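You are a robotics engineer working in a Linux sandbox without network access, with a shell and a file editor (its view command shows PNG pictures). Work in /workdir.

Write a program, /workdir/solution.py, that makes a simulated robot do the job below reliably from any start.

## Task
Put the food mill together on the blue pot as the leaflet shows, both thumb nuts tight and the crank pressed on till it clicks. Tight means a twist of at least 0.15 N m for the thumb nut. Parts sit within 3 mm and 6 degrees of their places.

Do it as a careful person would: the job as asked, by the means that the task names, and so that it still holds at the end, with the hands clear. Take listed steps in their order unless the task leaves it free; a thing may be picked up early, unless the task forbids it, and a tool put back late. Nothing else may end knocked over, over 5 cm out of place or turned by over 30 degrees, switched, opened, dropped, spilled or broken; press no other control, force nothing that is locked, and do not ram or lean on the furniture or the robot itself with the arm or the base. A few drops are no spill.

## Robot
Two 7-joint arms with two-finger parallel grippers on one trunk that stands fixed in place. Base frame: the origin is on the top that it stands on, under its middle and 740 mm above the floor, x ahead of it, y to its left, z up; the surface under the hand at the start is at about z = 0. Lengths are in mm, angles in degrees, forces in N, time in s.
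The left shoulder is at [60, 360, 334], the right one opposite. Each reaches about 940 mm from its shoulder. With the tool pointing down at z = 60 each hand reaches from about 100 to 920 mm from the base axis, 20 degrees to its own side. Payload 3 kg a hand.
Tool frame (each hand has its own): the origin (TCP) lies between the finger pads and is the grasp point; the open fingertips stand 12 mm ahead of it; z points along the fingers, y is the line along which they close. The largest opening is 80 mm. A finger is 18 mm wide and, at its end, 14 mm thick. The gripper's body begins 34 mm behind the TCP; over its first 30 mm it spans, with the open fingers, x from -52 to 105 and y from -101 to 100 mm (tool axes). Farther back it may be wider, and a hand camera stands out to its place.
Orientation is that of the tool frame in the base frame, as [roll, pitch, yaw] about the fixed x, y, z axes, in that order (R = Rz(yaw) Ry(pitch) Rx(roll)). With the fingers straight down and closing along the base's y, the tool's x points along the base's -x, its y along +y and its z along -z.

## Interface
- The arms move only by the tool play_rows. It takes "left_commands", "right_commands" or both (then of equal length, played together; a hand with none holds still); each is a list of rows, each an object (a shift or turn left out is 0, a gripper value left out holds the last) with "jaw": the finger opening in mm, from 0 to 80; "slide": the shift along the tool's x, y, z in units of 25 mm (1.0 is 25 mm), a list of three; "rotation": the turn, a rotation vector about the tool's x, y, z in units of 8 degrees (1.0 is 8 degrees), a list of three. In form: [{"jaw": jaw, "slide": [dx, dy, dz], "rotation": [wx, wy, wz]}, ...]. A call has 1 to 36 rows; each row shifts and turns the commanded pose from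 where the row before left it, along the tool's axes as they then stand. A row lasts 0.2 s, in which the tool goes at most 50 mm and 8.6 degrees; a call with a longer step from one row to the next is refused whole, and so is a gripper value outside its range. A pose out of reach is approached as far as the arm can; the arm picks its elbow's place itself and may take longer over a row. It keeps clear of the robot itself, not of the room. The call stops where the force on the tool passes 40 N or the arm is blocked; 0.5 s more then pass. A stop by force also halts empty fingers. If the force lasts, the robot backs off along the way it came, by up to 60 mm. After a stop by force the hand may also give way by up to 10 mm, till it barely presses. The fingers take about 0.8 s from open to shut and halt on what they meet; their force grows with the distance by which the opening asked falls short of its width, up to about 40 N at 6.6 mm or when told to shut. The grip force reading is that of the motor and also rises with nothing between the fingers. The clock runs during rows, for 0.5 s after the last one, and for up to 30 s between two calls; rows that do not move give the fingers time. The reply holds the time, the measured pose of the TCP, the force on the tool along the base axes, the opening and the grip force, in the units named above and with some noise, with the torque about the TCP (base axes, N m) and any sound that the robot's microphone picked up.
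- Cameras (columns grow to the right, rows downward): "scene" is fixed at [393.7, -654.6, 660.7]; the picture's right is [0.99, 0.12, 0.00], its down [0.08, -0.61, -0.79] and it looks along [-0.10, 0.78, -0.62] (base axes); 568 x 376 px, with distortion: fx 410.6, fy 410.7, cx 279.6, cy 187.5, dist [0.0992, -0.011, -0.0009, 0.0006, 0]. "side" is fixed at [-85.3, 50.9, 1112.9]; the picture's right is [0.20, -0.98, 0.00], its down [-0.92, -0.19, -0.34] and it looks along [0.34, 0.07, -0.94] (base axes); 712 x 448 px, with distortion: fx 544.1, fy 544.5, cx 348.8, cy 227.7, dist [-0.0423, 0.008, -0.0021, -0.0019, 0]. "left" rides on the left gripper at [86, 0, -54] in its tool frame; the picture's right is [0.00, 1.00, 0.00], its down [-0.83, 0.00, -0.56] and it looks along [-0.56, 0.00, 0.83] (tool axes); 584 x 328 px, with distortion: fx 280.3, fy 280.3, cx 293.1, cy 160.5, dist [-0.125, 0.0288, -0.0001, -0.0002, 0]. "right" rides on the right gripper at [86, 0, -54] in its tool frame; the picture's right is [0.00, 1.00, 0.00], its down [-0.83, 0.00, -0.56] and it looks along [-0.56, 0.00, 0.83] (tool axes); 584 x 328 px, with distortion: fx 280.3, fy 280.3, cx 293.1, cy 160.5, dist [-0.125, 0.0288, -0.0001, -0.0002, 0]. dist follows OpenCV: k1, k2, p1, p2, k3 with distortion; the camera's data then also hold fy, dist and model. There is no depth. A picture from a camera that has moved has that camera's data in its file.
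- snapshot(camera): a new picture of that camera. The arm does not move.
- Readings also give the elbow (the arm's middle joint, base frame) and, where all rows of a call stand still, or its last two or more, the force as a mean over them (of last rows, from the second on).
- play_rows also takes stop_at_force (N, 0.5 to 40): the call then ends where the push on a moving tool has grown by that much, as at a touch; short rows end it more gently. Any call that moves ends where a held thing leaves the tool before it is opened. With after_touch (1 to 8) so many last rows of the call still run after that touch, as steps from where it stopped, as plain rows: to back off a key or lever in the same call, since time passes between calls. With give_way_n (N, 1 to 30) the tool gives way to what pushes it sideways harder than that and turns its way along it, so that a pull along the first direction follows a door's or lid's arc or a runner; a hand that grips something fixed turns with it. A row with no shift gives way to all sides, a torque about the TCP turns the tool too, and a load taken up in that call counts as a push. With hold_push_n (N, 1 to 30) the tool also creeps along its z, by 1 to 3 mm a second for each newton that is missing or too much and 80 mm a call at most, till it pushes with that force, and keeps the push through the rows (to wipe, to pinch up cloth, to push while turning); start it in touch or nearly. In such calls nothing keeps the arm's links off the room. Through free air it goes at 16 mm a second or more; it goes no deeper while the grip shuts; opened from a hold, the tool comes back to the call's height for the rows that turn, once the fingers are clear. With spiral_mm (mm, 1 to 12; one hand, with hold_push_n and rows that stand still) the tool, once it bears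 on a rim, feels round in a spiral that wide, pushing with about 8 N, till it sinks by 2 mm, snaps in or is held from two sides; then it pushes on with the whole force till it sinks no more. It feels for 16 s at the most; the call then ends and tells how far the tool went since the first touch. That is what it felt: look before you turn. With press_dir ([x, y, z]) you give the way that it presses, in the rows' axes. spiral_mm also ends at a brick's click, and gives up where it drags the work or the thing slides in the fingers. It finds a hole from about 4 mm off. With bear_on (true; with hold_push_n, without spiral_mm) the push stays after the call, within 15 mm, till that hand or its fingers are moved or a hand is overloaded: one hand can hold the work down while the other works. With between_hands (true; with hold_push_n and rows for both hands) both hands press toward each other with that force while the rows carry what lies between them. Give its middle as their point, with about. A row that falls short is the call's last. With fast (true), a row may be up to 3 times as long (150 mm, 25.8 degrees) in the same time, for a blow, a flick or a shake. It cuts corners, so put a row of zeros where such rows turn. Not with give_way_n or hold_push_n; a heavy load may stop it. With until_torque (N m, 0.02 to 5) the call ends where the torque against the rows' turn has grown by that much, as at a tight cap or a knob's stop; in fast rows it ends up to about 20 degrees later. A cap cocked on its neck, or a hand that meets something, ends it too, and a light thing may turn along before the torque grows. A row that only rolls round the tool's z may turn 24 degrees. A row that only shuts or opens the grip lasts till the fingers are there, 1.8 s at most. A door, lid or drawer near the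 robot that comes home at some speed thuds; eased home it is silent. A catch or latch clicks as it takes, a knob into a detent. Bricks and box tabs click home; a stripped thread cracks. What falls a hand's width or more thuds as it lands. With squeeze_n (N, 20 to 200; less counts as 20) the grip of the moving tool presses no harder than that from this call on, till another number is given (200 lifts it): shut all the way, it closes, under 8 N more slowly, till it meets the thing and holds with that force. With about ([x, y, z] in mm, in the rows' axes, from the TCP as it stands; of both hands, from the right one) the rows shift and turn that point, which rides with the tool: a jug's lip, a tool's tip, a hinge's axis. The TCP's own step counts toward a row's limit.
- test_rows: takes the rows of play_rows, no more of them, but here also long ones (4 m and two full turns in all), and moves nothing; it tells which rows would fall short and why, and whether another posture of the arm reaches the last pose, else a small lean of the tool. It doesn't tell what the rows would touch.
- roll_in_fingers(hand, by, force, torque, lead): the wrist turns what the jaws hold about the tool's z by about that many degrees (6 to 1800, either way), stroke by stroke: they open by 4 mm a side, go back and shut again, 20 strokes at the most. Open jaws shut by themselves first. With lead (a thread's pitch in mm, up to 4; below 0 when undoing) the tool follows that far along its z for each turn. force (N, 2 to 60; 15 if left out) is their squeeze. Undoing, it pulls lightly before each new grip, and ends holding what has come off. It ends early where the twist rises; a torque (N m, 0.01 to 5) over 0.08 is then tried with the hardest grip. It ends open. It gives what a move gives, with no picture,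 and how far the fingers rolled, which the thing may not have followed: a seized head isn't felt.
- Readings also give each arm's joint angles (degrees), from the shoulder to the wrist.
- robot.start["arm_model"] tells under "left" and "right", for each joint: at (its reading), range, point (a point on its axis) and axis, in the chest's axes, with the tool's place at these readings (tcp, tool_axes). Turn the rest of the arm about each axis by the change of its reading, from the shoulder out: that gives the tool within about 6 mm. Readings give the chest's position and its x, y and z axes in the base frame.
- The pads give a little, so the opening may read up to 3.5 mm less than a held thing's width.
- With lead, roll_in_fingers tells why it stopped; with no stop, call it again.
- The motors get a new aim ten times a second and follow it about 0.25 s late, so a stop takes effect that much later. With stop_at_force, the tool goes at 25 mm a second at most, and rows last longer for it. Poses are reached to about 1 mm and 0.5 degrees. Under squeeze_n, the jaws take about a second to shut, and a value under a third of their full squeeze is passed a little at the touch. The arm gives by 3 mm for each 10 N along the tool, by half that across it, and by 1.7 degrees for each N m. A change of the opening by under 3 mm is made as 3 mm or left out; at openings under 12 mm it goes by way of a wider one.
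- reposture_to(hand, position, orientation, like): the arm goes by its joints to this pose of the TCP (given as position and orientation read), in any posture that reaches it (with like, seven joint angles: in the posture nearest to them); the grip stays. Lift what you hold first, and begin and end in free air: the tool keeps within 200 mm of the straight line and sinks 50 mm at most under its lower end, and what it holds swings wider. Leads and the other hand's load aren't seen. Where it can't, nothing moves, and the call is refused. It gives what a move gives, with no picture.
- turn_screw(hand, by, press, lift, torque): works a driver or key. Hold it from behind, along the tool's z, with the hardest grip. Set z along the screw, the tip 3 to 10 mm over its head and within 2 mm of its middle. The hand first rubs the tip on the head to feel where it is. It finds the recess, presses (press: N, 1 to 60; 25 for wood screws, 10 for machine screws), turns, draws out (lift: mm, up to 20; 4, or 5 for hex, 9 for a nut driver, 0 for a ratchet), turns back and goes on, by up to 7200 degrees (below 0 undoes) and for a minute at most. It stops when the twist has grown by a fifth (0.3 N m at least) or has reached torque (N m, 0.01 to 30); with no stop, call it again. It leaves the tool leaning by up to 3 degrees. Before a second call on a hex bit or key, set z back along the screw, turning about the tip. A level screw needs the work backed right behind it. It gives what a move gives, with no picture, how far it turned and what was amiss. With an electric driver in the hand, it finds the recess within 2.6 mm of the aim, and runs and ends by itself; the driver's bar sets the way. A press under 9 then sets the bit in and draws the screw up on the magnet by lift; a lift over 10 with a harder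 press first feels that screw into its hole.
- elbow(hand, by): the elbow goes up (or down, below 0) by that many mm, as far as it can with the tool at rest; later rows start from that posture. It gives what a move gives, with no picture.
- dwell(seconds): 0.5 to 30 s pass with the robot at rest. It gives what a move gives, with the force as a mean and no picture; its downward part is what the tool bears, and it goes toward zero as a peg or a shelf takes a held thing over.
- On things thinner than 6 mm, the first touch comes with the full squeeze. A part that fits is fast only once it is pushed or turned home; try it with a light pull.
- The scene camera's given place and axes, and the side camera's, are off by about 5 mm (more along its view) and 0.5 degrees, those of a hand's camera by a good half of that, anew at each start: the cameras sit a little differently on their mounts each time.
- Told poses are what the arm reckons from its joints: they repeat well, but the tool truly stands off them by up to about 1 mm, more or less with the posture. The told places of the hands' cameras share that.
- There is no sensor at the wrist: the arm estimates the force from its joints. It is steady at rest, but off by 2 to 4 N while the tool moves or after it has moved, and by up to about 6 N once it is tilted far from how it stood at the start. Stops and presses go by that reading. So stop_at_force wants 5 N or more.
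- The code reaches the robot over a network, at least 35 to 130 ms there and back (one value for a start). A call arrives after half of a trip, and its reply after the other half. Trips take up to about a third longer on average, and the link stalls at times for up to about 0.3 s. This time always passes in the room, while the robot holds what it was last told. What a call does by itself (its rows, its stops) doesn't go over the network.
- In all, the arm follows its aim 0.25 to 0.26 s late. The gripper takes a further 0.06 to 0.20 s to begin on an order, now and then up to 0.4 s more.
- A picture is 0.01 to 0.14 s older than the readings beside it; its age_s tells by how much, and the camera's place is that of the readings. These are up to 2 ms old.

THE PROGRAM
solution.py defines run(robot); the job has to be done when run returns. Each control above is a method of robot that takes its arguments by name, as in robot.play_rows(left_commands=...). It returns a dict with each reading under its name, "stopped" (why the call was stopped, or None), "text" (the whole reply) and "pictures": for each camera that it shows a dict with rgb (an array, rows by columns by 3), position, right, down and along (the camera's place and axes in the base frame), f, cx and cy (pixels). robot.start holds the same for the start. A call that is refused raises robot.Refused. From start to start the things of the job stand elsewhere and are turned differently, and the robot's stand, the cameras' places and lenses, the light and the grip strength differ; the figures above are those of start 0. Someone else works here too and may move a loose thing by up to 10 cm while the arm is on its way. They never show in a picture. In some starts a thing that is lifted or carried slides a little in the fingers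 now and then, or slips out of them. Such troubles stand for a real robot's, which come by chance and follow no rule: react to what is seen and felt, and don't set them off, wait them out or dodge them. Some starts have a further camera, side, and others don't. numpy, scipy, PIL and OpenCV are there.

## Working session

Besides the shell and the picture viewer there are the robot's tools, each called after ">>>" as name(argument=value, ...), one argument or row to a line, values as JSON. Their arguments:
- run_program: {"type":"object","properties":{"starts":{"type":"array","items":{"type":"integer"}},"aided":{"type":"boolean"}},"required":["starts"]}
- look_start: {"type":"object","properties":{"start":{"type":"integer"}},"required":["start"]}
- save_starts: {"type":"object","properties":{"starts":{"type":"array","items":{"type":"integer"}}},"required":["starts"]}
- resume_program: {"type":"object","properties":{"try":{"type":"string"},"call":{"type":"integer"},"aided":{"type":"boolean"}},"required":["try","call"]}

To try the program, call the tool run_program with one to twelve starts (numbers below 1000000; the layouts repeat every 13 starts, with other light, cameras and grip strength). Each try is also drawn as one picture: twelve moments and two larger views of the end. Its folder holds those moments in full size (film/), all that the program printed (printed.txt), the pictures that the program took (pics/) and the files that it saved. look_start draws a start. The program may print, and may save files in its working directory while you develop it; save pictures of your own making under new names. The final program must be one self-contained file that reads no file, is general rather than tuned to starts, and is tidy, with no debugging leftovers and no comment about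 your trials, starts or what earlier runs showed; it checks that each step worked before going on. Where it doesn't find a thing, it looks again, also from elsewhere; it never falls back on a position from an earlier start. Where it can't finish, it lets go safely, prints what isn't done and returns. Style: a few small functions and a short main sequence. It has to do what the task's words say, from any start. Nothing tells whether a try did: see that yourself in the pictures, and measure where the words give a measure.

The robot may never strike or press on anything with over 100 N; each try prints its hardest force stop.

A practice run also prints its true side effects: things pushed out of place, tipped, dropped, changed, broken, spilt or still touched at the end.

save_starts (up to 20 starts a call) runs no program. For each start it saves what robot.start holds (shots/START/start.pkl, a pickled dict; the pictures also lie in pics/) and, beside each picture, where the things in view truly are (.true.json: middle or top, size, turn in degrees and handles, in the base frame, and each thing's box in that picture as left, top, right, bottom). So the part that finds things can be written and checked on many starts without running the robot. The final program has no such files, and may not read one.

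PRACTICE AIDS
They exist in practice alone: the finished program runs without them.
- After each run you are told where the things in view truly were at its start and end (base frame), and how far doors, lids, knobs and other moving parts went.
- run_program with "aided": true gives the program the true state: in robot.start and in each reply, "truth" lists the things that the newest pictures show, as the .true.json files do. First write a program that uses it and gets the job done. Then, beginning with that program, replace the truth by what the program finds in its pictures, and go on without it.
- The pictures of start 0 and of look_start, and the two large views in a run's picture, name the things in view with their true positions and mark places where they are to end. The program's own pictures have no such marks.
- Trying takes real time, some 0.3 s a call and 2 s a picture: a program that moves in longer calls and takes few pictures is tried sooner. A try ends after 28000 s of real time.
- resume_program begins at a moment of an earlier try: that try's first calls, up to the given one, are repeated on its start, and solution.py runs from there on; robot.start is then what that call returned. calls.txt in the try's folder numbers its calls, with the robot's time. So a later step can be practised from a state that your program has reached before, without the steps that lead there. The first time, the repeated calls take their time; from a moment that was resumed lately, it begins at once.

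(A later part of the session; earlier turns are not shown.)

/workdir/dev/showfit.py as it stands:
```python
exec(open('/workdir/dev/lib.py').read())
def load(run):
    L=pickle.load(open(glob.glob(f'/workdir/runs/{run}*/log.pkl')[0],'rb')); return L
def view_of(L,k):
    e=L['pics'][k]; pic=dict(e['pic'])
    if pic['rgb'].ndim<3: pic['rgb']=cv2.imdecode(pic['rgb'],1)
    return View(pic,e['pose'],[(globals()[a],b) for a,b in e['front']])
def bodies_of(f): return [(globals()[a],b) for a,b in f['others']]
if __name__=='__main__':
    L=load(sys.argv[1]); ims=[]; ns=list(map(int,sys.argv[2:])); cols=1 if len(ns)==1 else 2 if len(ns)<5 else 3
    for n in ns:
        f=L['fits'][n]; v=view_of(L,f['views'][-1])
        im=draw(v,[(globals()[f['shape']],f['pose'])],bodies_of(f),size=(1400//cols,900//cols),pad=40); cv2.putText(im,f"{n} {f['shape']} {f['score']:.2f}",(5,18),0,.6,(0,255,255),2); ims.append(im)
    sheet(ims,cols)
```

>>> run_program(
  starts=[0,5,6,9],
  aided=true,
)

```text
start 0: the program ran to its end; ended at 536 s after 296 calls; force stops 0; side effects: mill nut0 is still touched; picture: runs/030_start0/film.png
truly, at the start (base frame, mm): enamel pot middle [183.0, 148.0, 45.0], turned -98.0 degrees; mill bowl middle [364.0, 452.0, 48.0], turned 78.0 degrees; sieve disc middle [72.0, -135.0, 10.0], turned 88.0 degrees; mill paddle middle [326.0, -172.0, 52.0], turned -10.0 degrees; spacer sleeve middle [350.0, 93.0, 8.0], turned -25.0 degrees; cross bar middle [507.0, 53.0, 18.0], turned -80.0 degrees; thumb nut middle [356.0, 22.0, 8.0], turned 136.0 degrees; thumb nut middle [432.0, -220.0, 8.0], turned -8.0 degrees; mill crank middle [165.0, -17.0, 10.0], turned 36.0 degrees; leaflet middle [671.0, 127.0, 133.0], turned -89.0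 degrees; bar rest middle [507.0, 53.0, 7.0], turned -80.0 degrees
truly, at the end (base frame, mm): enamel pot middle [183.0, 148.0, 45.0], turned -98.0 degrees; mill bowl middle [180.0, 148.0, 108.0], turned 82.0 degrees; sieve disc middle [180.0, 148.0, 73.0], turned -8.0 degrees; mill paddle middle [178.0, 147.0, 120.0], turned -97.0 degrees; spacer sleeve middle [180.0, 148.0, 126.0], turned 8.0 degrees; cross bar middle [181.0, 149.0, 139.0], turned 82.0 degrees; thumb nut middle [210.0, 230.0, 232.0], turned 100.0 degrees; thumb nut middle [432.0, -220.0, 8.0], turned -8.0 degrees; mill crank middle [165.0, -17.0, 10.0], turned 36.0 degrees; bar rest middle [507.0, 53.0, 7.0], turned -80.0 degrees
136 t_joint angles: [58.9, 13.1, 23.2, 117.1, -20.4, 69.7, -29.7]
right_elbow: [107.0, -219.0, 625.0]
right hand o
137 right hand would fall short: row 1, 2, 3 (row 1: the arm would meet the other arm; short by 19.0 mm and 0.0 de
137 Setback: the right arm fell short
140 ght_joint angles: [57.3, 17.4, 23.6, 103.6, -26.1, 75.2, -45.7]
right_elbow: [121.8, -202.1, 613.0]
right hand
141 right hand would fall short: row 1, 2, 3 (row 1: the arm would meet the other arm; short by 19.0 mm and 3.0 de
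141 Setback: the right arm fell short
292 t_joint angles: [69.1, 18.6, 7.0, 112.6, -3.1, 48.9, -17.6]
right_elbow: [114.1, -189.1, 607.1]
right hand out
293 right hand would fall short: row 1, 2 (row 1: the arm would meet the other arm; short by 11.0 mm and 2.0 degre
293 Setback: the right arm fell short
295 right_joint angles: [68.7, 16.0, 7.5, 111.4, -2.7, 52.7, -17.9]
right_elbow: [110.1, -202.0, 615.0]
right hand
296 right hand would fall short: row 1 (row 1: the arm would meet the other arm; short by 18.0 mm and 0.0 degrees;
296 Setback: the right arm fell short
296 END real 497 cpu 145
296 QUIT (debug limit)

start 5: the program ran to its end; ended at 1279 s after 664 calls; force stops 0; side effects: none; picture: runs/030_start5/film.png
truly, at the start (base frame, mm): enamel pot middle [473.0, -48.0, 45.0], turned -92.0 degrees; mill bowl middle [470.0, -321.0, 48.0], turned -107.0 degrees; sieve disc middle [654.0, 218.0, 10.0], turned 18.0 degrees; mill paddle middle [342.0, 388.0, 52.0], turned 149.0 degrees; spacer sleeve middle [444.0, 208.0, 8.0], turned -23.0 degrees; cross bar middle [350.0, 200.0, 18.0], turned 88.0 degrees; thumb nut middle [544.0, 224.0, 8.0], turned 57.0 degrees; thumb nut middle [610.0, 115.0, 8.0], turned 164.0 degrees; mill crank middle [601.0, 348.0, 10.0], turned -30.0 degrees; bar rest middle [350.0, 200.0, 7.0], turned 88.0 degrees; leaflet middle [182.0, -75.0, 133.0], turned 91.0 degrees
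truly, at the end (base frame, mm): enamel pot middle [473.0, -48.0, 45.0], turned -92.0 degrees; mill bowl middle [473.0, -48.0, 108.0], turned -92.0 degrees; sieve disc middle [473.0, -48.0, 73.0], turned -134.0 degrees; mill paddle middle [470.0, -48.0, 120.0], turned -151.0 degrees; spacer sleeve middle [473.0, -50.0, 126.0], turned -93.0 degrees; cross bar middle [473.0, -49.0, 139.0], turned 88.0 degrees; thumb nut middle [469.0, -146.0, 151.0], turned -63.0 degrees; thumb nut middle [477.0, 50.0, 151.0], turned 49.0 degrees; mill crank middle [471.0, -81.0, 179.0], turned -93.0 degrees
664 The mill is together.
664 END real 1498 cpu 119

start 6: the program ran to its end; ended at 1030 s after 560 calls; force stops 0; side effects: none; picture: runs/030_start6/film.png
truly, at the start (base frame, mm): enamel pot middle [524.0, 20.0, 45.0], turned 20.0 degrees; mill bowl middle [572.0, -281.0, 48.0], turned -7.0 degrees; sieve disc middle [512.0, 228.0, 10.0], turned 85.0 degrees; mill paddle middle [356.0, 488.0, 52.0], turned -155.0 degrees; spacer sleeve middle [634.0, 248.0, 8.0], turned -121.0 degrees; cross bar middle [311.0, 284.0, 18.0], turned 80.0 degrees; thumb nut middle [348.0, 112.0, 8.0], turned 37.0 degrees; thumb nut middle [707.0, 308.0, 8.0], turned -177.0 degrees; mill crank middle [543.0, 414.0, 10.0], turned 90.0 degrees; bar rest middle [311.0, 284.0, 7.0], turned 80.0 degrees
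truly, at the end (base frame, mm): enamel pot middle [524.0, 20.0, 45.0], turned 20.0 degrees; mill bowl middle [524.0, 20.0, 108.0], turned 20.0 degrees; sieve disc middle [524.0, 20.0, 73.0], turned -44.0 degrees; mill paddle middle [520.0, 21.0, 120.0], turned -159.0 degrees; spacer sleeve middle [523.0, 19.0, 126.0], turned 53.0 degrees; cross bar middle [523.0, 19.0, 139.0], turned 20.0 degrees; thumb nut middle [617.0, 52.0, 155.0], turned 55.0 degrees; thumb nut middle [432.0, -13.0, 153.0], turned -6.0 degrees; mill crank middle [493.0, 8.0, 179.0], turned -160.0 degrees
185 Setback: the thumb nut isn't where it was
560 The mill is together.
560 END real 1044 cpu 145

start 9: the program ran to its end; ended at 230 s after 122 calls; force stops 2, the hardest at 40 N; side effects: mill bowl is still touched; picture: runs/030_start9/film.png
truly, at the start (base frame, mm): enamel pot middle [505.0, -18.0, 45.0], turned 3.0 degrees; mill bowl middle [441.0, -409.0, 48.0], turned -144.0 degrees; sieve disc middle [717.0, 91.0, 10.0], turned -154.0 degrees; mill paddle middle [504.0, 375.0, 52.0], turned -88.0 degrees; spacer sleeve middle [391.0, 147.0, 8.0], turned 61.0 degrees; cross bar middle [321.0, 171.0, 18.0], turned 90.0 degrees; thumb nut middle [386.0, 26.0, 8.0], turned -9.0 degrees; thumb nut middle [646.0, 197.0, 8.0], turned 25.0 degrees; mill crank middle [394.0, 389.0, 10.0], turned -138.0 degrees; bar rest middle [321.0, 171.0, 7.0], turned 90.0 degrees
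truly, at the end (base frame, mm): enamel pot middle [460.0, -384.0, 45.0], turned 31.0 degrees; mill bowl middle [461.0, -396.0, 111.0], turned -136.0 degrees; sieve disc middle [717.0, 91.0, 10.0], turned -154.0 degrees; mill paddle middle [504.0, 375.0, 52.0], turned -88.0 degrees; spacer sleeve middle [391.0, 147.0, 8.0], turned 61.0 degrees; cross bar middle [321.0, 171.0, 18.0], turned 90.0 degrees; thumb nut middle [386.0, 26.0, 8.0], turned -9.0 degrees; thumb nut middle [646.0, 197.0, 8.0], turned 25.0 degrees; mill crank middle [394.0, 389.0, 10.0], turned -138.0 degrees; leaflet middle [157.0, -47.0, 133.0], turned 90.0 degrees
59 Setback: the bowl slipped out of the fingers
116 Setback: the bowl has shifted in the fingers
119 Setback: the left arm was stopped: stopped in row 4 (left hand): the force on the tool passed its limit at 40 N (the re
122 Setback: the left arm was stopped: stopped in row 5 (left hand): the force on the tool passed its limit at 40 N (the re
122 END real 245 cpu 85
122 QUIT (debug limit)
```

```bash
cd /workdir && cut -c1-140 runs/030_start5/log.txt | grep -v "search \|shut 2[456]\|feel False left" | sed 's/  */ /g' | head -150
```

```text
[0 0s] STEP make_room
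[31 39s] fit#0 OPEN_JAWS* 0.75 d [-4.5 -1. 1.3] [-0. 0.1 -0. ] at [-4.5 -1. 1.3] tilt 0.1
[49 61s] fit#1 OPEN_JAWS* 0.72 d [-2.5 -2.6 -3. ] [-0.1 0.3 0.1] at [-2.5 -2.6 -3. ] tilt 0.3
[49 61s] STEP mount bowl
[49 61s] plan bowl seat 2.3 left (r721 z67 s-132 l0) -> (r509 z126 s-129 l0)
[54 101s] fit#2 BOWL 0.90 d [-0.2 1.2 0.1] [ 0.3 -0.2 -0.4] at [ 469. -321.1 0.1] tilt 0.4
[58 104s] fit#3 BOWL 0.85 d [-0. 0.1 -0.4] [0.3 0.3 0.1] at [ 469. -321. -0.4] tilt 0.4
[58 104s] fit#4 BOWL 0.87 d [-0.1 -0. -0.4] [ 0.3 -0.4 -0.1] at [ 468.9 -321.1 -0.4] tilt 0.5
[60 109s] shut 21.9
[63 114s] fit#5 BOWL* 0.80 d [-0.6 0.1 0.1] [-0.2 -0.1 0.2] at [471.4 -48.4 194.3] tilt 0.2
[63 114s] fit#6 BOWL* 0.80 d [-0.6 0.1 0.2] [-0.2 -0.2 0.2] at [471.3 -48.4 194.4] tilt 0.3
[63 114s] fit#7 POT 0.68 d [-1.7 0.5 0.1] [0. 0. 0.1] at [472.2 -47.9 0.1] tilt 0.0
[65 116s] fit#8 BOWL* 0.82 d [-0.1 0.3 -0.1] [-0.3 0.1 0.4] at [473. -48.3 102.7] tilt 0.3
[65 116s] fit#9 BOWL* 0.82 d [-0. 0.3 -0.1] [-0.3 0.1 0.4] at [473. -48.3 102.7] tilt 0.3
[65 116s] fit#10 POT 0.00 d [0. 0. 0.] [0. 0. 0.] at [472.2 -47.9 0. ] tilt 0.0
[70 124s] fit#11 BOWL* 0.77 d [0.1 0.2 0.1] [-0.2 -0.2 0.3] at [472.9 -47.4 59.8] tilt 0.8
[70 124s] fit#12 BOWL* 0.78 d [-0. 0.1 0.1] [-0.1 -0.3 0.2] at [472.7 -47.6 59.8] tilt 0.8
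[70 124s] fit#13 POT 0.00 d [0. 0. 0.] [0. 0. 0.] at [472.2 -47.9 0. ] tilt 0.0
[73 127s] fit#14 POT 0.00 d [0. 0. 0.] [0. 0. 0.] at [472.2 -47.9 0. ] tilt 0.0
[73 127s] fit#15 BOWL 0.83 d [ 1.1 -0.7 -0.3] [ 0.3 1.4 -0.4] at [473.4 -48.6 59.9] tilt 1.4
[73 127s] STEP mount sieve disc
[76 134s] plan sieve disc seat 2.6 left (r611 z23 s44 l1) -> (r581 z86 s-77 l0)
[81 148s] fit#16 DISC 0.84 d [ 0.5 1.7 -0.3] [ 0. 0.2 -0.2] at [653.6 217.3 -0.3] tilt 0.2
[83 150s] fit#17 DISC 0.77 d [-0.1 0.1 -0.1] [-0.2 0.2 -0.6] at [653.5 217.3 -0.1] tilt 0.3
[83 150s] fit#18 DISC 0.81 d [ 0. -0. -0.1] [-0.1 0.3 -0. ] at [653.6 217.3 -0.1] tilt 0.3
[85 155s] shut 17.1
[90 164s] fit#19 DISC* 0.78 d [-0.1 0.1 -0.2] [-0. 0.3 -0.1] at [473.5 -47.6 195. ] tilt 0.2
[90 164s] fit#20 DISC* 0.78 d [-0.1 0.1 -0.2] [-0. 0.3 -0. ] at [473.5 -47.6 195.1] tilt 0.2
[90 164s] fit#21 BOWL 0.76 d [0.6 0.7 0.3] [-0.2 -0.1 0.3] at [474. -47.9 60.3] tilt 0.2
[92 167s] fit#22 DISC* 0.80 d [0.2 0.2 0.2] [ 0.2 -0.1 0.1] at [473.7 -48.1 89.2] tilt 0.2
[92 167s] fit#23 DISC* 0.80 d [0.2 0.2 0.2] [ 0.2 -0.1 0.2] at [473.7 -48.1 89.2] tilt 0.2
[92 167s] fit#24 BOWL 0.63 d [-0.3 -0.5 -0.4] [-0.1 0.4 0.6] at [473.7 -48.4 59.6] tilt 0.5
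[96 170s] fit#25 DISC* 0.81 d [0.1 0. 0.1] [ 0.1 -0.1 -0.1] at [474.2 -49.2 79.6] tilt 0.3
[96 170s] fit#26 DISC* 0.82 d [0. 0. 0.] [ 0.1 -0.1 -0.1] at [474.2 -49.2 79.6] tilt 0.2
[96 170s] fit#27 BOWL 0.61 d [ 0. -0.3 -0.7] [-0.2 0.4 -1.4] at [473.7 -48.8 59.3] tilt 0.5
[99 174s] fit#28 BOWL 0.69 d [0.3 0.5 0.3] [-0.1 0.2 0.7] at [474. -48.2 60.3] tilt 0.2
[99 174s] fit#29 DISC 0.77 d [-0.5 -0.2 0.4] [-0.4 -0.3 -0.3] at [473.5 -48.4 63.7] tilt 0.5
[99 174s] STEP mount paddle
[102 182s] plan paddle seat 3.3 right (r796 z81 s180 l8) -> (r518 z149 s-89 l8)
[107 200s] fit#30 PADDLE 0.70 d [ 0.9 2.1 -0. ] [ 0.3 -0.1 -1. ] at [342.9 386.7 -0. ] tilt 0.3
[111 204s] fit#31 PADDLE 0.70 d [-0.4 -0.2 0. ] [ 0.5 -0.1 -0.1] at [342.5 386.5 0. ] tilt 0.5
[111 204s] fit#32 PADDLE 0.70 d [0.2 0.2 0.4] [ 0.4 -0.1 0.1] at [342.8 386.7 0.4] tilt 0.4
[113 209s] shut 7.8
[118 222s] fit#33 PADDLE* 0.69 d [-0.1 0. 0.3] [-0.2 -0.1 -1. ] at [473.4 -48.8 194.8] tilt 0.5
[118 222s] fit#34 PADDLE* 0.69 d [-0.1 0.1 0.5] [-0.2 -0.1 -1. ] at [473.3 -48.7 195. ] tilt 0.6
[118 222s] fit#35 BOWL 0.75 d [0.6 0.9 0.3] [-0.1 -0.1 0.1] at [474.6 -47.3 60.3] tilt 0.1
[118 222s] fit#36 DISC 0.73 d [-0.6 -0.4 0. ] [-0.1 -0. -0.3] at [473.5 -47.9 63. ] tilt 0.1
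[120 226s] fit#37 PADDLE* 0.65 d [ 0.2 -0.1 -0.1] [ 0.1 -0. -0.6] at [473.9 -48. 85.2] tilt 0.2
[120 226s] fit#38 PADDLE* 0.65 d [ 0.2 -0.2 -0.1] [ 0.1 0.1 -0.6] at [473.9 -48.1 85.2] tilt 0.3
[120 226s] fit#39 BOWL 0.74 d [0.4 0.3 0.6] [ 0.1 -0. 0.2] at [474.9 -47.1 60.6] tilt 0.1
[120 226s] fit#40 DISC 0.74 d [ 0.4 -0.1 0.2] [-0.1 -0.3 0.2] at [474.3 -47.7 63.2] tilt 0.4
[123 229s] fit#41 PADDLE* 0.69 d [ 0. -0.2 -0.1] [-0. 0.1 -0.1] at [474.1 -47.6 67.8] tilt 0.4
[123 229s] fit#42 PADDLE* 0.69 d [ 0.1 -0.2 -0.3] [-0. 0.1 -0.1] at [474.1 -47.6 67.7] tilt 0.4
[123 229s] fit#43 BOWL 0.72 d [-0.1 -0.2 0.4] [ 0. 0.1 -0.1] at [474.8 -47.3 60.4] tilt 0.1
[123 229s] fit#44 DISC 0.75 d [0.1 0. 0.2] [-0.3 -0.1 -0. ] at [474.3 -47.9 63.2] tilt 0.3
[126 232s] fit#45 BOWL 0.77 d [ 0.2 -0. 0.7] [ 0. -0.1 -0. ] at [475.1 -47.3 60.7] tilt 0.1
[126 232s] fit#46 PADDLE 0.71 d [ 0. 0. -0.4] [-0.1 0.2 0.1] at [474.5 -47.9 67.3] tilt 0.2
[126 232s] STEP mount spacer
[129 239s] plan spacer seat 4.8 right (r684 z15 s84 l0) -> (r520 z133 s11 l0)
[134 264s] fit#47 SPACER 0.70 d [1.3 1.6 0.9] [-0. -0.1 -0.4] at [445.1 208.1 0.9] tilt 0.1
[136 266s] fit#48 SPACER 0.78 d [ 0.3 -0.5 1.4] [-0.1 0. -0.5] at [445.4 207.6 1.4] tilt 0.1
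[136 266s] fit#49 SPACER 0.78 d [-0.1 0.2 1.3] [-0.1 -0.1 -0.5] at [445.3 207.8 1.3] tilt 0.1
[138 270s] shut 17.1
[143 278s] fit#50 SPACER* 0.65 d [ 0.4 0.4 -0.2] [ 0.3 -0.3 0. ] at [474.7 -48. 194.3] tilt 0.5
[143 278s] fit#51 SPACER* 0.65 d [ 0.6 0.7 -0.4] [ 0.4 -0.3 -0. ] at [475. -47.8 194.1] tilt 0.5
[143 278s] fit#52 BOWL 0.73 d [-0. -0.2 0.4] [-0. -0.2 0.1] at [475. -47.5 60.4] tilt 0.2
[143 278s] fit#53 PADDLE 0.69 d [ 0. -0.4 -0. ] [-0.3 0.1 -0.2] at [474.4 -48.4 67. ] tilt 0.3
[145 279s] fit#54 SPACER* 0.70 d [ 0.1 0.1 -0.2] [-0.2 0.2 0. ] at [474.8 -47.8 179.8] tilt 0.4
[145 279s] fit#55 SPACER* 0.70 d [ 0.2 0.3 -0.3] [-0.1 0.2 0. ] at [474.9 -47.6 179.7] tilt 0.4
[145 279s] fit#56 BOWL 0.73 d [-0.1 -0.1 0.5] [-0.2 -0.1 -0. ] at [475. -47.5 60.5] tilt 0.2
[145 279s] fit#57 PADDLE 0.70 d [0.1 0.1 0. ] [-0.4 0.1 0. ] at [474.5 -48.4 67. ] tilt 0.4
[148 286s] fit#58 SPACER* 0.63 d [ 0. -0. -0.] [ 0.2 -0.1 -0. ] at [474.6 -47.2 129.2] tilt 0.3
[148 286s] fit#59 SPACER* 0.63 d [ 0. -0.1 -0. ] [ 0.2 -0.2 -0. ] at [474.6 -47.2 129.2] tilt 0.3
[148 286s] fit#60 BOWL 0.72 d [-0.2 0.3 0.4] [-0.2 -0.1 0.1] at [474.8 -47.2 60.4] tilt 0.2
[148 286s] fit#61 PADDLE 0.61 d [ 0.3 -0.2 0.2] [-0.4 -0.1 -0. ] at [474.7 -48.2 67.2] tilt 0.4
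[151 289s] fit#62 BOWL 0.74 d [ 0.2 -0.2 0.5] [-0.1 -0.1 -0. ] at [475.1 -47.4 60.5] tilt 0.2
[151 289s] fit#63 SPACER 0.67 d [-0.5 -0.8 1.3] [ 0.2 -0.6 -0.4] at [474.2 -48.5 119.8] tilt 0.6
[151 289s] STEP mount cross bar
[154 296s] plan cross bar seat 3.8 right (r630 z26 s25 l-0) -> (r520 z147 s51 l0)
[159 305s] fit#64 BAR 0.91 d [0.7 1.2 1.2] [-0.3 -0. 0.1] at [350.1 200.4 15.2] tilt 0.3
[163 309s] fit#65 BAR 0.91 d [ 0.1 -0. 0.8] [-0.1 -0. -0. ] at [350.2 200.4 14.8] tilt 0.1
[163 309s] fit#66 BAR 0.92 d [-0. 0.1 0.8] [-0.1 -0.1 0. ] at [350.2 200.5 14.8] tilt 0.2
[165 314s] shut 23.7
[170 320s] fit#67 BAR* 0.80 d [-0.1 0.4 -0.7] [-0.1 0.1 0.2] at [474.9 -46.8 194.1] tilt 0.3
[170 320s] fit#68 BAR* 0.80 d [-0. 0.6 -0.9] [-0.1 0.1 0.2] at [474.9 -46.6 194. ] tilt 0.3
[170 320s] fit#69 BOWL 0.85 d [ 0.1 -0.1 0.7] [-0. -0.2 -0.1] at [475.1 -47.5 60.7] tilt 0.2
[170 320s] fit#70 PADDLE 0.64 d [-0.2 0.3 -0. ] [ 0. -0. 0.7] at [474.8 -48.2 67. ] tilt 0.0
[172 322s] fit#71 BAR* 0.77 d [ 0.1 0.1 -0. ] [ 0.5 -0.1 -0.2] at [474.6 -48.1 180.2] tilt 0.8
[172 322s] fit#72 BAR* 0.77 d [0.1 0.1 0. ] [ 0.6 -0.1 -0.2] at [474.6 -48.2 180.2] tilt 0.8
[172 322s] fit#73 BOWL 0.85 d [-0.1 0. 0.7] [-0.1 -0.2 0. ] at [475. -47.5 60.7] tilt 0.2
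[172 322s] fit#74 PADDLE 0.72 d [ 0.3 -0.1 0. ] [ 0. -0. 0.1] at [475. -48.3 67. ] tilt 0.0
[175 328s] fit#75 BAR* 0.84 d [-0. 0.3 -0.2] [ 0.8 -0. 0.3] at [475.3 -47.2 135. ] tilt 0.8
[175 328s] fit#76 BAR* 0.84 d [-0. 0.3 -0.2] [ 0.7 -0. 0.3] at [475.3 -47.2 134.9] tilt 0.8
[175 328s] fit#77 BOWL 0.77 d [-0. 0.5 0.6] [-0. -0.1 -0.1] at [475. -47. 60.6] tilt 0.1
[175 328s] fit#78 PADDLE 0.71 d [ 0. 0.1 -0.1] [ 0.1 -0.3 0.2] at [475.1 -47.7 66.9] tilt 0.3
[178 331s] fit#79 BOWL 0.84 d [ 0.1 -0.6 0.6] [-0.1 -0.2 0.1] at [475.2 -47.6 60.6] tilt 0.2
[178 331s] fit#80 BAR 0.83 d [ 0.6 -0.4 -0.3] [-0.1 0. -0.1] at [475.3 -48.2 135.4] tilt 0.1
[178 331s] STEP mount thumb nut
[181 338s] plan thumb nut seat 2.7 right (r725 z15 s139 l0) -> (r586 z163 s44 l0)
[186 353s] fit#81 NUT 0.62 d [1.2 2.8 0. ] [ 0. -0. 0.3] at [610.1 115.8 0. ] tilt 0.0
[190 356s] fit#82 NUT 0.55 d [-1.1 -0. -0.4] [-0.1 0.1 -0. ] at [608.9 115.8 -0.4] tilt 0.1
[190 356s] fit#83 NUT 0.59 d [ 1.3 -0.1 0.6] [-0.1 0. 0.5] at [610.2 115.7 0.6] tilt 0.1
[197 368s] fit#84 NUT* 0.53 d [ 0. 0.2 -0.1] [-0.5 0.1 0. ] at [478.5 51.2 194.3] tilt 0.6
[197 368s] fit#85 NUT* 0.53 d [ 0.1 1.7 -0.8] [0.1 0.1 0. ] at [478.6 52.7 193.6] tilt 0.5
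[197 368s] fit#86 BOWL 0.89 d [-0.2 0.4 0.6] [-0.2 0.4 0.5] at [475. -47.2 60.6] tilt 0.4
[199 370s] fit#87 NUT* 0.54 d [-0. 0.7 -0.3] [ 0.3 -0. 0.1] at [476.4 50.8 162.4] tilt 0.5
[199 370s] fit#88 NUT* 0.56 d [-0. 1.9 -0.9] [0.7 0. 0.3] at [476.5 52. 161.9] tilt 0.9
[199 370s] fit#89 BOWL 0.92 d [ 0.1 -0. 0.8] [-0.2 0.3 0. ] at [475. -47.3 60.8] tilt 0.4
[203 375s] stop: play_rows stopped in row 6 (right hand): the force on the tool changed by as much as was asked; the 
[203 375s] feel True left [-0.4 -0.3 -0.8] F [0.2, -0.7, 1.6]
[204 375s] fit#90 NUT* 0.52 d [ 0. 0.9 -0.4] [ 0.6 0.1 -0. ] at [477.8 52.2 148.4] tilt 0.3
[204 375s] fit#91 NUT* 0.55 d [ 0.2 4.7 -2.2] [ 2. -0.1 -0.2] at [478. 55.9 146.6] tilt 1.7
[204 375s] fit#92 BOWL 0.91 d [ 0.2 -0.2 0.6] [-0.4 0.2 -1.8] at [475.2 -47.5 60.6] tilt 0.4
[207 378s] fit#93 BOWL 0.91 d [ 0. -0.4 0.7] [-0.6 -0.2 1. ] at [475.2 -47.9 60.7] tilt 0.6
[207 378s] fit#94 NUT 0.72 d [-0. 0.5 -0.3] [ 0.4 -0.3 0.1] at [478. 51.5 148.4] tilt 0.5
[207 378s] STEP tighten thumb nut
[215 394s] fit#95 BOWL 0.85 d [-0.9 -0.8 -0.4] [ 0.1 -0.3 -0.3] at [474.3 -48.7 59.6] tilt 0.3
[220 401s] tight? 0.23 0.12 2 False
[224 407s] tight? 0.19 0.13 3 False
[253 480s] fit#96 BOWL 0.86 d [-0.5 1. -0.2] [-0.1 -0.1 -0.8] at [473.8 -47.7 59.8] tilt 0.1
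[287 563s] fit#97 BOWL 0.87 d [-0.7 0.6 -0.5] [-0. -0.2 -1.9] at [473.2 -47.1 59.5] tilt 0.2
[322 643s] fit#98 BOWL 0.88 d [-0.2 0.7 -0.4] [ 0. -0.3 -0.9] at [473. -46.3 59.6] tilt 0.3
[345 682s] tight? 0.17 0.34 3 True
[347 685s] STEP mount thumb nut
[350 692s] plan thumb nut seat 2.8 left (r502 z15 s16 l0) -> (r645 z163 s-44 l0)
[355 704s] fit#99 NUT 0.62 d [ 0.2 0.9 -0.4] [0. 0. 0.1] at [543.5 223.7 -0.4] tilt 0.0
[359 707s] fit#100 NUT 0.56 d [-2.7 -0.2 1.9] [-0. -0. -0.8] at [540.8 223.5 1.9] tilt 0.0
[359 707s] fit#101 NUT 0.60 d [2.4 0.2 0.2] [-0.1 -0.1 -2. ] at [543.3 223.8 0.2] tilt 0.1
[366 719s] fit#102 NUT* 0.49 d [-0.3 -1.1 -0.7] [1.2 0. 0.3] at [ 462.9 -145.4 194.8] tilt 1.2
[366 719s] fit#103 NUT* 0.56 d [-0.4 -4.3 -2.5] [-1. 0.1 -0.1] at [ 462.7 -148.6 193. ] tilt 1.0
[366 719s] fit#104 BOWL 0.81 d [-2.2 -0.9 0.5] [ 0.2 -0.1 -4.3] at [470.8 -47.3 60.5] tilt 0.2
[368 721s] fit#105 NUT* 0.56 d [-0.1 0. 0. ] [ 0.2 0. -0.2] at [ 453.6 -144.3 162.2] tilt 0.4
[368 721s] fit#106 NUT* 0.57 d [-0.2 -0.3 -0.2] [ 0. -0. -0.5] at [ 453.5 -144.5 162. ] tilt 0.2
[368 721s] fit#107 BOWL 0.88 d [ 0.1 -0.3 0.1] [0.7 0. 0.4] at [470.8 -47.5 60.1] tilt 0.7
[372 725s] stop: play_rows stopped in row 4 (left hand): the force on the tool changed by as much as was asked; the c
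[372 725s] feel True left [ 0.1 -0.7 -6.7] F [1.1, 0.2, 1.9]
[374 726s] fit#108 NUT* 0.59 d [-0. 0.1 0.1] [ 0.6 -0. -0.1] at [ 454.9 -145.2 161.2] tilt 0.7
[374 726s] fit#109 NUT* 0.59 d [-0.1 -0.2 -0.1] [-0.1 0. -0.3] at [ 454.9 -145.6 161. ] tilt 0.0
[374 726s] fit#110 BOWL 0.86 d [-0.1 0.2 -0.1] [ 0.8 0.1 -0. ] at [470.7 -47.4 59.9] tilt 0.8
[378 730s] stop: play_rows stopped in row 5 (left hand): the force on the tool changed by as much as was asked; the c
[378 730s] feel True left [-0.1 -0.1 -6.6] F [-0.3, 0.7, 1.6]
[380 731s] fit#111 NUT* 0.57 d [-0. -0.5 -0.2] [-1.1 0. -0. ] at [ 454.6 -145.4 160.6] tilt 1.2
[380 731s] fit#112 NUT* 0.56 d [-0.1 -1.1 -0.6] [-1.6 0.1 0. ] at [ 454.5 -146.1 160.2] tilt 1.7
[380 731s] fit#113 BOWL 0.86 d [ 0.1 -0.2 -0.1] [0.7 0. 0. ] at [470.8 -47.5 59.9] tilt 0.7
[384 735s] stop: play_rows stopped in row 5 (left hand): the force on the tool changed by as much as was asked; the c
[384 735s] feel True left [-0.4 0.4 -6.5] F [0.6, 0.3, 2.2]
[386 736s] fit#114 NUT* 0.56 d [0. 0.1 0.1] [ 0.1 -0. 0.1] at [ 454.3 -144.8 160.3] tilt 0.5
[386 736s] fit#115 NUT* 0.57 d [-0. -1.2 -0.7] [-0.7 -0.1 0.5] at [ 454.2 -146.1 159.6] tilt 1.0
[386 736s] fit#116 BOWL 0.88 d [-0.1 -0.1 -0. ] [ 0.7 0. -0. ] at [470.7 -47.7 60. ] tilt 0.7
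[390 740s] stop: play_rows stopped in row 6 (left hand): the force on the tool changed by as much as was asked; the c
```

```bash
cd /workdir && cut -c1-140 runs/030_start5/log.txt | grep -v "search \|shut 2[456]\|feel False left\|stop: play" | sed 's/  */ /g' | awk 'NR>143' | head -90; export OMP_NUM_THREADS=1 OPENBLAS_NUM_THREADS=1; python dev/showfit.py 030_start5 82 87 94 100 102 109
```

```text
[386 736s] fit#115 NUT* 0.57 d [-0. -1.2 -0.7] [-0.7 -0.1 0.5] at [ 454.2 -146.1 159.6] tilt 1.0
[386 736s] fit#116 BOWL 0.88 d [-0.1 -0.1 -0. ] [ 0.7 0. -0. ] at [470.7 -47.7 60. ] tilt 0.7
[390 740s] feel True left [ 0.1 0.3 -5.9] F [2.5, -0.3, -0.3]
[392 741s] fit#117 NUT* 0.59 d [-0.1 -0.2 -0.1] [-0.2 0.1 -0.1] at [ 454.7 -145. 161.2] tilt 0.1
[392 741s] fit#118 NUT* 0.60 d [-0.2 -1. -0.6] [-0.8 0.1 -0.2] at [ 454.6 -145.8 160.8] tilt 0.6
[392 741s] fit#119 BOWL 0.88 d [0.3 0. 0.2] [ 0.7 0. -0. ] at [471. -47.6 60.2] tilt 0.7
[394 744s] feel True left [-0.1 0.2 -6.4] F [1.0, 0.0, 2.6]
[396 745s] fit#120 NUT* 0.58 d [-0.1 -0.4 -0.2] [-0.6 0.1 -0.1] at [ 454.9 -145.4 161.3] tilt 0.4
[396 745s] fit#121 NUT* 0.58 d [-0.2 -1.2 -0.6] [-1.1 0.1 -0.1] at [ 454.8 -146.2 160.9] tilt 1.0
[396 745s] fit#122 BOWL 0.88 d [-0.2 -0.1 0.2] [0.8 0.1 0. ] at [470.8 -47.8 60.2] tilt 0.8
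[400 749s] feel True left [ 0.3 1.1 -3.3] F [1.9, -1.5, 1.2]
[401 749s] fit#123 NUT* 0.55 d [ 0.1 -0.5 -0.1] [-1.1 -0. 0.3] at [ 454. -148.2 149.7] tilt 1.1
[401 749s] fit#124 NUT* 0.56 d [ 0.1 -0.8 -0.3] [-1.4 0.1 0.7] at [ 454. -148.5 149.5] tilt 1.4
[401 749s] fit#125 BOWL 0.87 d [ 0.1 0.1 -0.2] [ 0.8 0.5 -0. ] at [470.9 -47.6 59.8] tilt 1.0
[404 752s] fit#126 BOWL 0.88 d [-0.1 0.5 -0.2] [ 0.8 -0.2 0. ] at [470.7 -47.1 59.8] tilt 0.9
[404 752s] fit#127 NUT 0.64 d [ 0.1 -0. -0.1] [ 0.3 -0. 0.1] at [ 454.3 -145.1 147.2] tilt 0.3
[404 752s] STEP tighten thumb nut
[412 769s] fit#128 BOWL 0.74 d [ 0.3 -0.4 0.1] [-0. 0.1 -0. ] at [471. -47.5 60.1] tilt 0.1
[416 776s] tight? 0.18 0.11 1 False
[447 849s] fit#129 BOWL 0.60 d [ 3.2 -1.8 -0.2] [ 0. 0.1 -1.1] at [474.2 -49.3 59.8] tilt 0.1
[481 929s] fit#130 BOWL 0.62 d [-0.5 -0.1 -0. ] [0. 0.1 1.8] at [473.7 -49.4 60. ] tilt 0.1
[516 1008s] fit#131 BOWL 0.61 d [-0.5 -0.1 -0.1] [0.1 0. 0.7] at [473.2 -49.5 59.9] tilt 0.1
[543 1055s] tight? 0.25 0.45 3 True
[545 1058s] STEP centre_bowl
[548 1065s] plan bowl seat 1.9 left (r670 z126 s-149 l-0) -> (r670 z126 s-149 l-0)
[553 1074s] fit#132 BOWL 0.68 d [ 1.2 1.5 -0. ] [ 0. 0. -8.6] at [474.5 -48. 60. ] tilt 0.0
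[555 1076s] fit#133 BOWL 0.58 d [ 0.1 -0.4 -0.5] [ 0. -0.1 -0.1] at [474.6 -48.3 59.5] tilt 0.1
[555 1076s] fit#134 BOWL 0.67 d [-0.6 0.4 -0.4] [ 0.1 0.1 -0. ] at [474. -48. 59.6] tilt 0.2
[555 1076s] fit#135 POT 0.54 d [-1.7 0.7 1.2] [0.4 1.2 0.1] at [470.5 -47.2 1.2] tilt 1.2
[557 1081s] shut 21.9
[565 1097s] fit#136 BOWL 0.72 d [0.4 0.7 0. ] [ 0.1 -0.1 -0.1] at [472.7 -46. 60. ] tilt 0.1
[569 1101s] fit#137 BOWL 0.58 d [-0.2 0.3 -0.6] [ 0.1 -0. -0.3] at [472.5 -45.7 59.4] tilt 0.1
[569 1101s] fit#138 BOWL 0.66 d [-0.4 -0.3 -0.5] [0.1 0.1 0.2] at [472.2 -45.9 59.5] tilt 0.2
[569 1101s] fit#139 POT 0.56 d [ 0.3 -0.7 2.6] [-0. 1.5 -0.9] at [470.7 -47.9 2.6] tilt 1.5
[571 1106s] shut 21.9
[579 1117s] fit#140 BOWL 0.72 d [0.2 0.3 0.4] [ 0.1 -0. -0.2] at [473.1 -47.9 60.4] tilt 0.1
[583 1121s] fit#141 BOWL 0.57 d [-0.4 -0.2 -0.7] [ 0. -0.2 -0. ] at [472.7 -48.1 59.3] tilt 0.2
[583 1121s] fit#142 BOWL 0.67 d [-0.1 0.2 0. ] [0.1 0.1 0. ] at [472.7 -47.9 60. ] tilt 0.1
[583 1121s] fit#143 POT 0.56 d [-0.2 -0.3 1.9] [-0.3 1.2 0.3] at [470.5 -48.2 1.9] tilt 1.2
[583 1121s] STEP mount crank
[586 1129s] plan crank seat None
[586 1129s] plan crank shift None
[586 1129s] plan crank shift 16.3 left (r563 z16 s-117 l1) -> (r498 z17 s12 l1)
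[590 1138s] fit#144 CRANK 0.72 d [-0.4 0.5 -1.8] [0.2 0. 0.9] at [585. 379.3 7.8] tilt 91.2
[593 1141s] fit#145 CRANK 0.74 d [-0. -0.1 -1.2] [0.3 0.1 0.1] at [584.9 379.2 8.5] tilt 91.3
[593 1141s] fit#146 CRANK 0.73 d [ 0.1 0.2 -1.1] [ 0.2 -0.2 0.1] at [585. 379.4 8.5] tilt 91.3
[595 1146s] shut 20.4
[598 1152s] fit#147 CRANK* 0.66 d [ 0.3 -0.1 0.3] [-0.2 0.1 0.4] at [520.3 199.5 61.1] tilt 91.4
[598 1152s] fit#148 CRANK* 0.66 d [ 0.3 -0.1 0.3] [-0.2 0.1 0.4] at [520.3 199.5 61.1] tilt 91.4
[605 1167s] plan crank seat None
[605 1167s] plan crank shift 20.2 left (r501 z19 s-167 l-31) -> (r540 z31 s106 l60)
[610 1177s] fit#149 CRANK 0.71 d [-0.8 0.5 -0. ] [ 0.1 0.4 -0.8] at [518.3 200.2 9.6] tilt 91.4
[612 1179s] fit#150 CRANK 0.72 d [-0.9 -0.4 -1.3] [-0.2 -0.6 0.8] at [517.4 199.7 8.4] tilt 90.4
[612 1179s] fit#151 CRANK 0.72 d [-0.5 0. -1.2] [-0.3 -0.3 0. ] at [516.9 199.8 8.4] tilt 90.7
[614 1184s] shut 20.4
[618 1195s] fit#152 CRANK* 0.68 d [-0.4 0.6 0.1] [0.5 0.7 0.3] at [520.1 199.8 49.5] tilt 0.7
[618 1195s] fit#153 CRANK* 0.69 d [-0.5 0.6 -0. ] [0.6 0.9 0.3] at [519.9 199.8 49.4] tilt 1.0
[625 1209s] plan crank seat 2.6 left (r543 z27 s17 l0) -> (r621 z188 s-44 l0)
[630 1224s] fit#154 CRANK 0.76 d [ 0.8 -0.1 -1.3] [-0.2 0.7 -0. ] at [521.1 200.2 -1.3] tilt 0.8
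[632 1226s] fit#155 CRANK 0.74 d [-0.7 0.3 -0. ] [-0.2 0.8 -0. ] at [520.5 200.5 -0. ] tilt 0.8
[632 1226s] fit#156 CRANK 0.75 d [ 0.1 -0.1 -0.2] [-0.3 0.9 -0.1] at [520.6 200.4 -0.2] tilt 0.9
[634 1231s] shut 21.3
[638 1238s] fit#157 CRANK* 0.72 d [-0. 0.5 0.5] [ 0. -0.2 0.1] at [472.8 -48. 195.2] tilt 0.1
[638 1238s] fit#158 CRANK* 0.72 d [0. 0.3 0.2] [-0.3 -0.1 0.1] at [472.8 -48.1 194.9] tilt 0.4
[638 1238s] fit#159 BOWL 0.80 d [ 0.2 -0.2 0.2] [ 0.3 0. -0.1] at [472.8 -48.1 60.2] tilt 0.3
[638 1238s] fit#160 PADDLE 0.68 d [-0.8 0.8 0. ] [ 0.1 -0.1 -1. ] at [472.1 -48.1 67. ] tilt 0.1
[640 1239s] fit#161 CRANK* 0.73 d [0. 0.2 0.2] [ 0.2 -0.1 0.1] at [471.5 -48.2 179.4] tilt 0.1
[640 1239s] fit#162 CRANK* 0.73 d [0. 0.2 0.2] [ 0.2 -0.1 0.1] at [471.5 -48.2 179.4] tilt 0.1
[640 1239s] fit#163 BOWL 0.79 d [0. 0. 0.1] [0.3 0. 0.1] at [472.9 -48.1 60.1] tilt 0.3
[640 1239s] fit#164 PADDLE 0.66 d [-0.1 0.3 0.1] [-0.2 0.1 0.5] at [472. -47.8 67.1] tilt 0.2
[645 1244s] fit#165 CRANK* 0.74 d [-0. -0.1 -0.2] [-0.2 0. 0. ] at [472.1 -47.8 161.6] tilt 0.5
[645 1244s] fit#166 CRANK* 0.74 d [-0. -0.1 -0.2] [-0.2 0. 0. ] at [472.1 -47.8 161.6] tilt 0.4
[645 1244s] fit#167 BOWL 0.79 d [ 0.1 -0.1 0.1] [ 0.4 0.2 -0.2] at [472.9 -48.2 60.1] tilt 0.4
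[645 1244s] fit#168 PADDLE 0.68 d [ 0.2 -0.8 0.1] [-0.1 -0. 0. ] at [472.3 -48.6 67.1] tilt 0.1
[648 1247s] fit#169 BOWL 0.80 d [-0.2 -0.1 0. ] [ 0.3 -0. 0.1] at [472.8 -48.2 60. ] tilt 0.3
[648 1247s] fit#170 CRANK 0.67 d [ 1.1 -2.7 0.1] [ 2.3 -0.7 -0.7] at [472.7 -51.1 161.1] tilt 2.4
[648 1247s] STEP press_crank
[655 1262s] fit#171 BOWL 0.80 d [-0.2 0.1 -0.2] [-0. 0.1 -0. ] at [472.5 -48.2 59.8] tilt 0.1
[656 1264s] shut 0.0
[660 1270s] heard snap
[660 1270s] feel True left [ -1.4 0. -21.7] F [1.4, -0.3, 2.0]
[661 1271s] STEP park
[664 1279s] The mill is together.
[664 1279s] END real 1498 cpu 119
```

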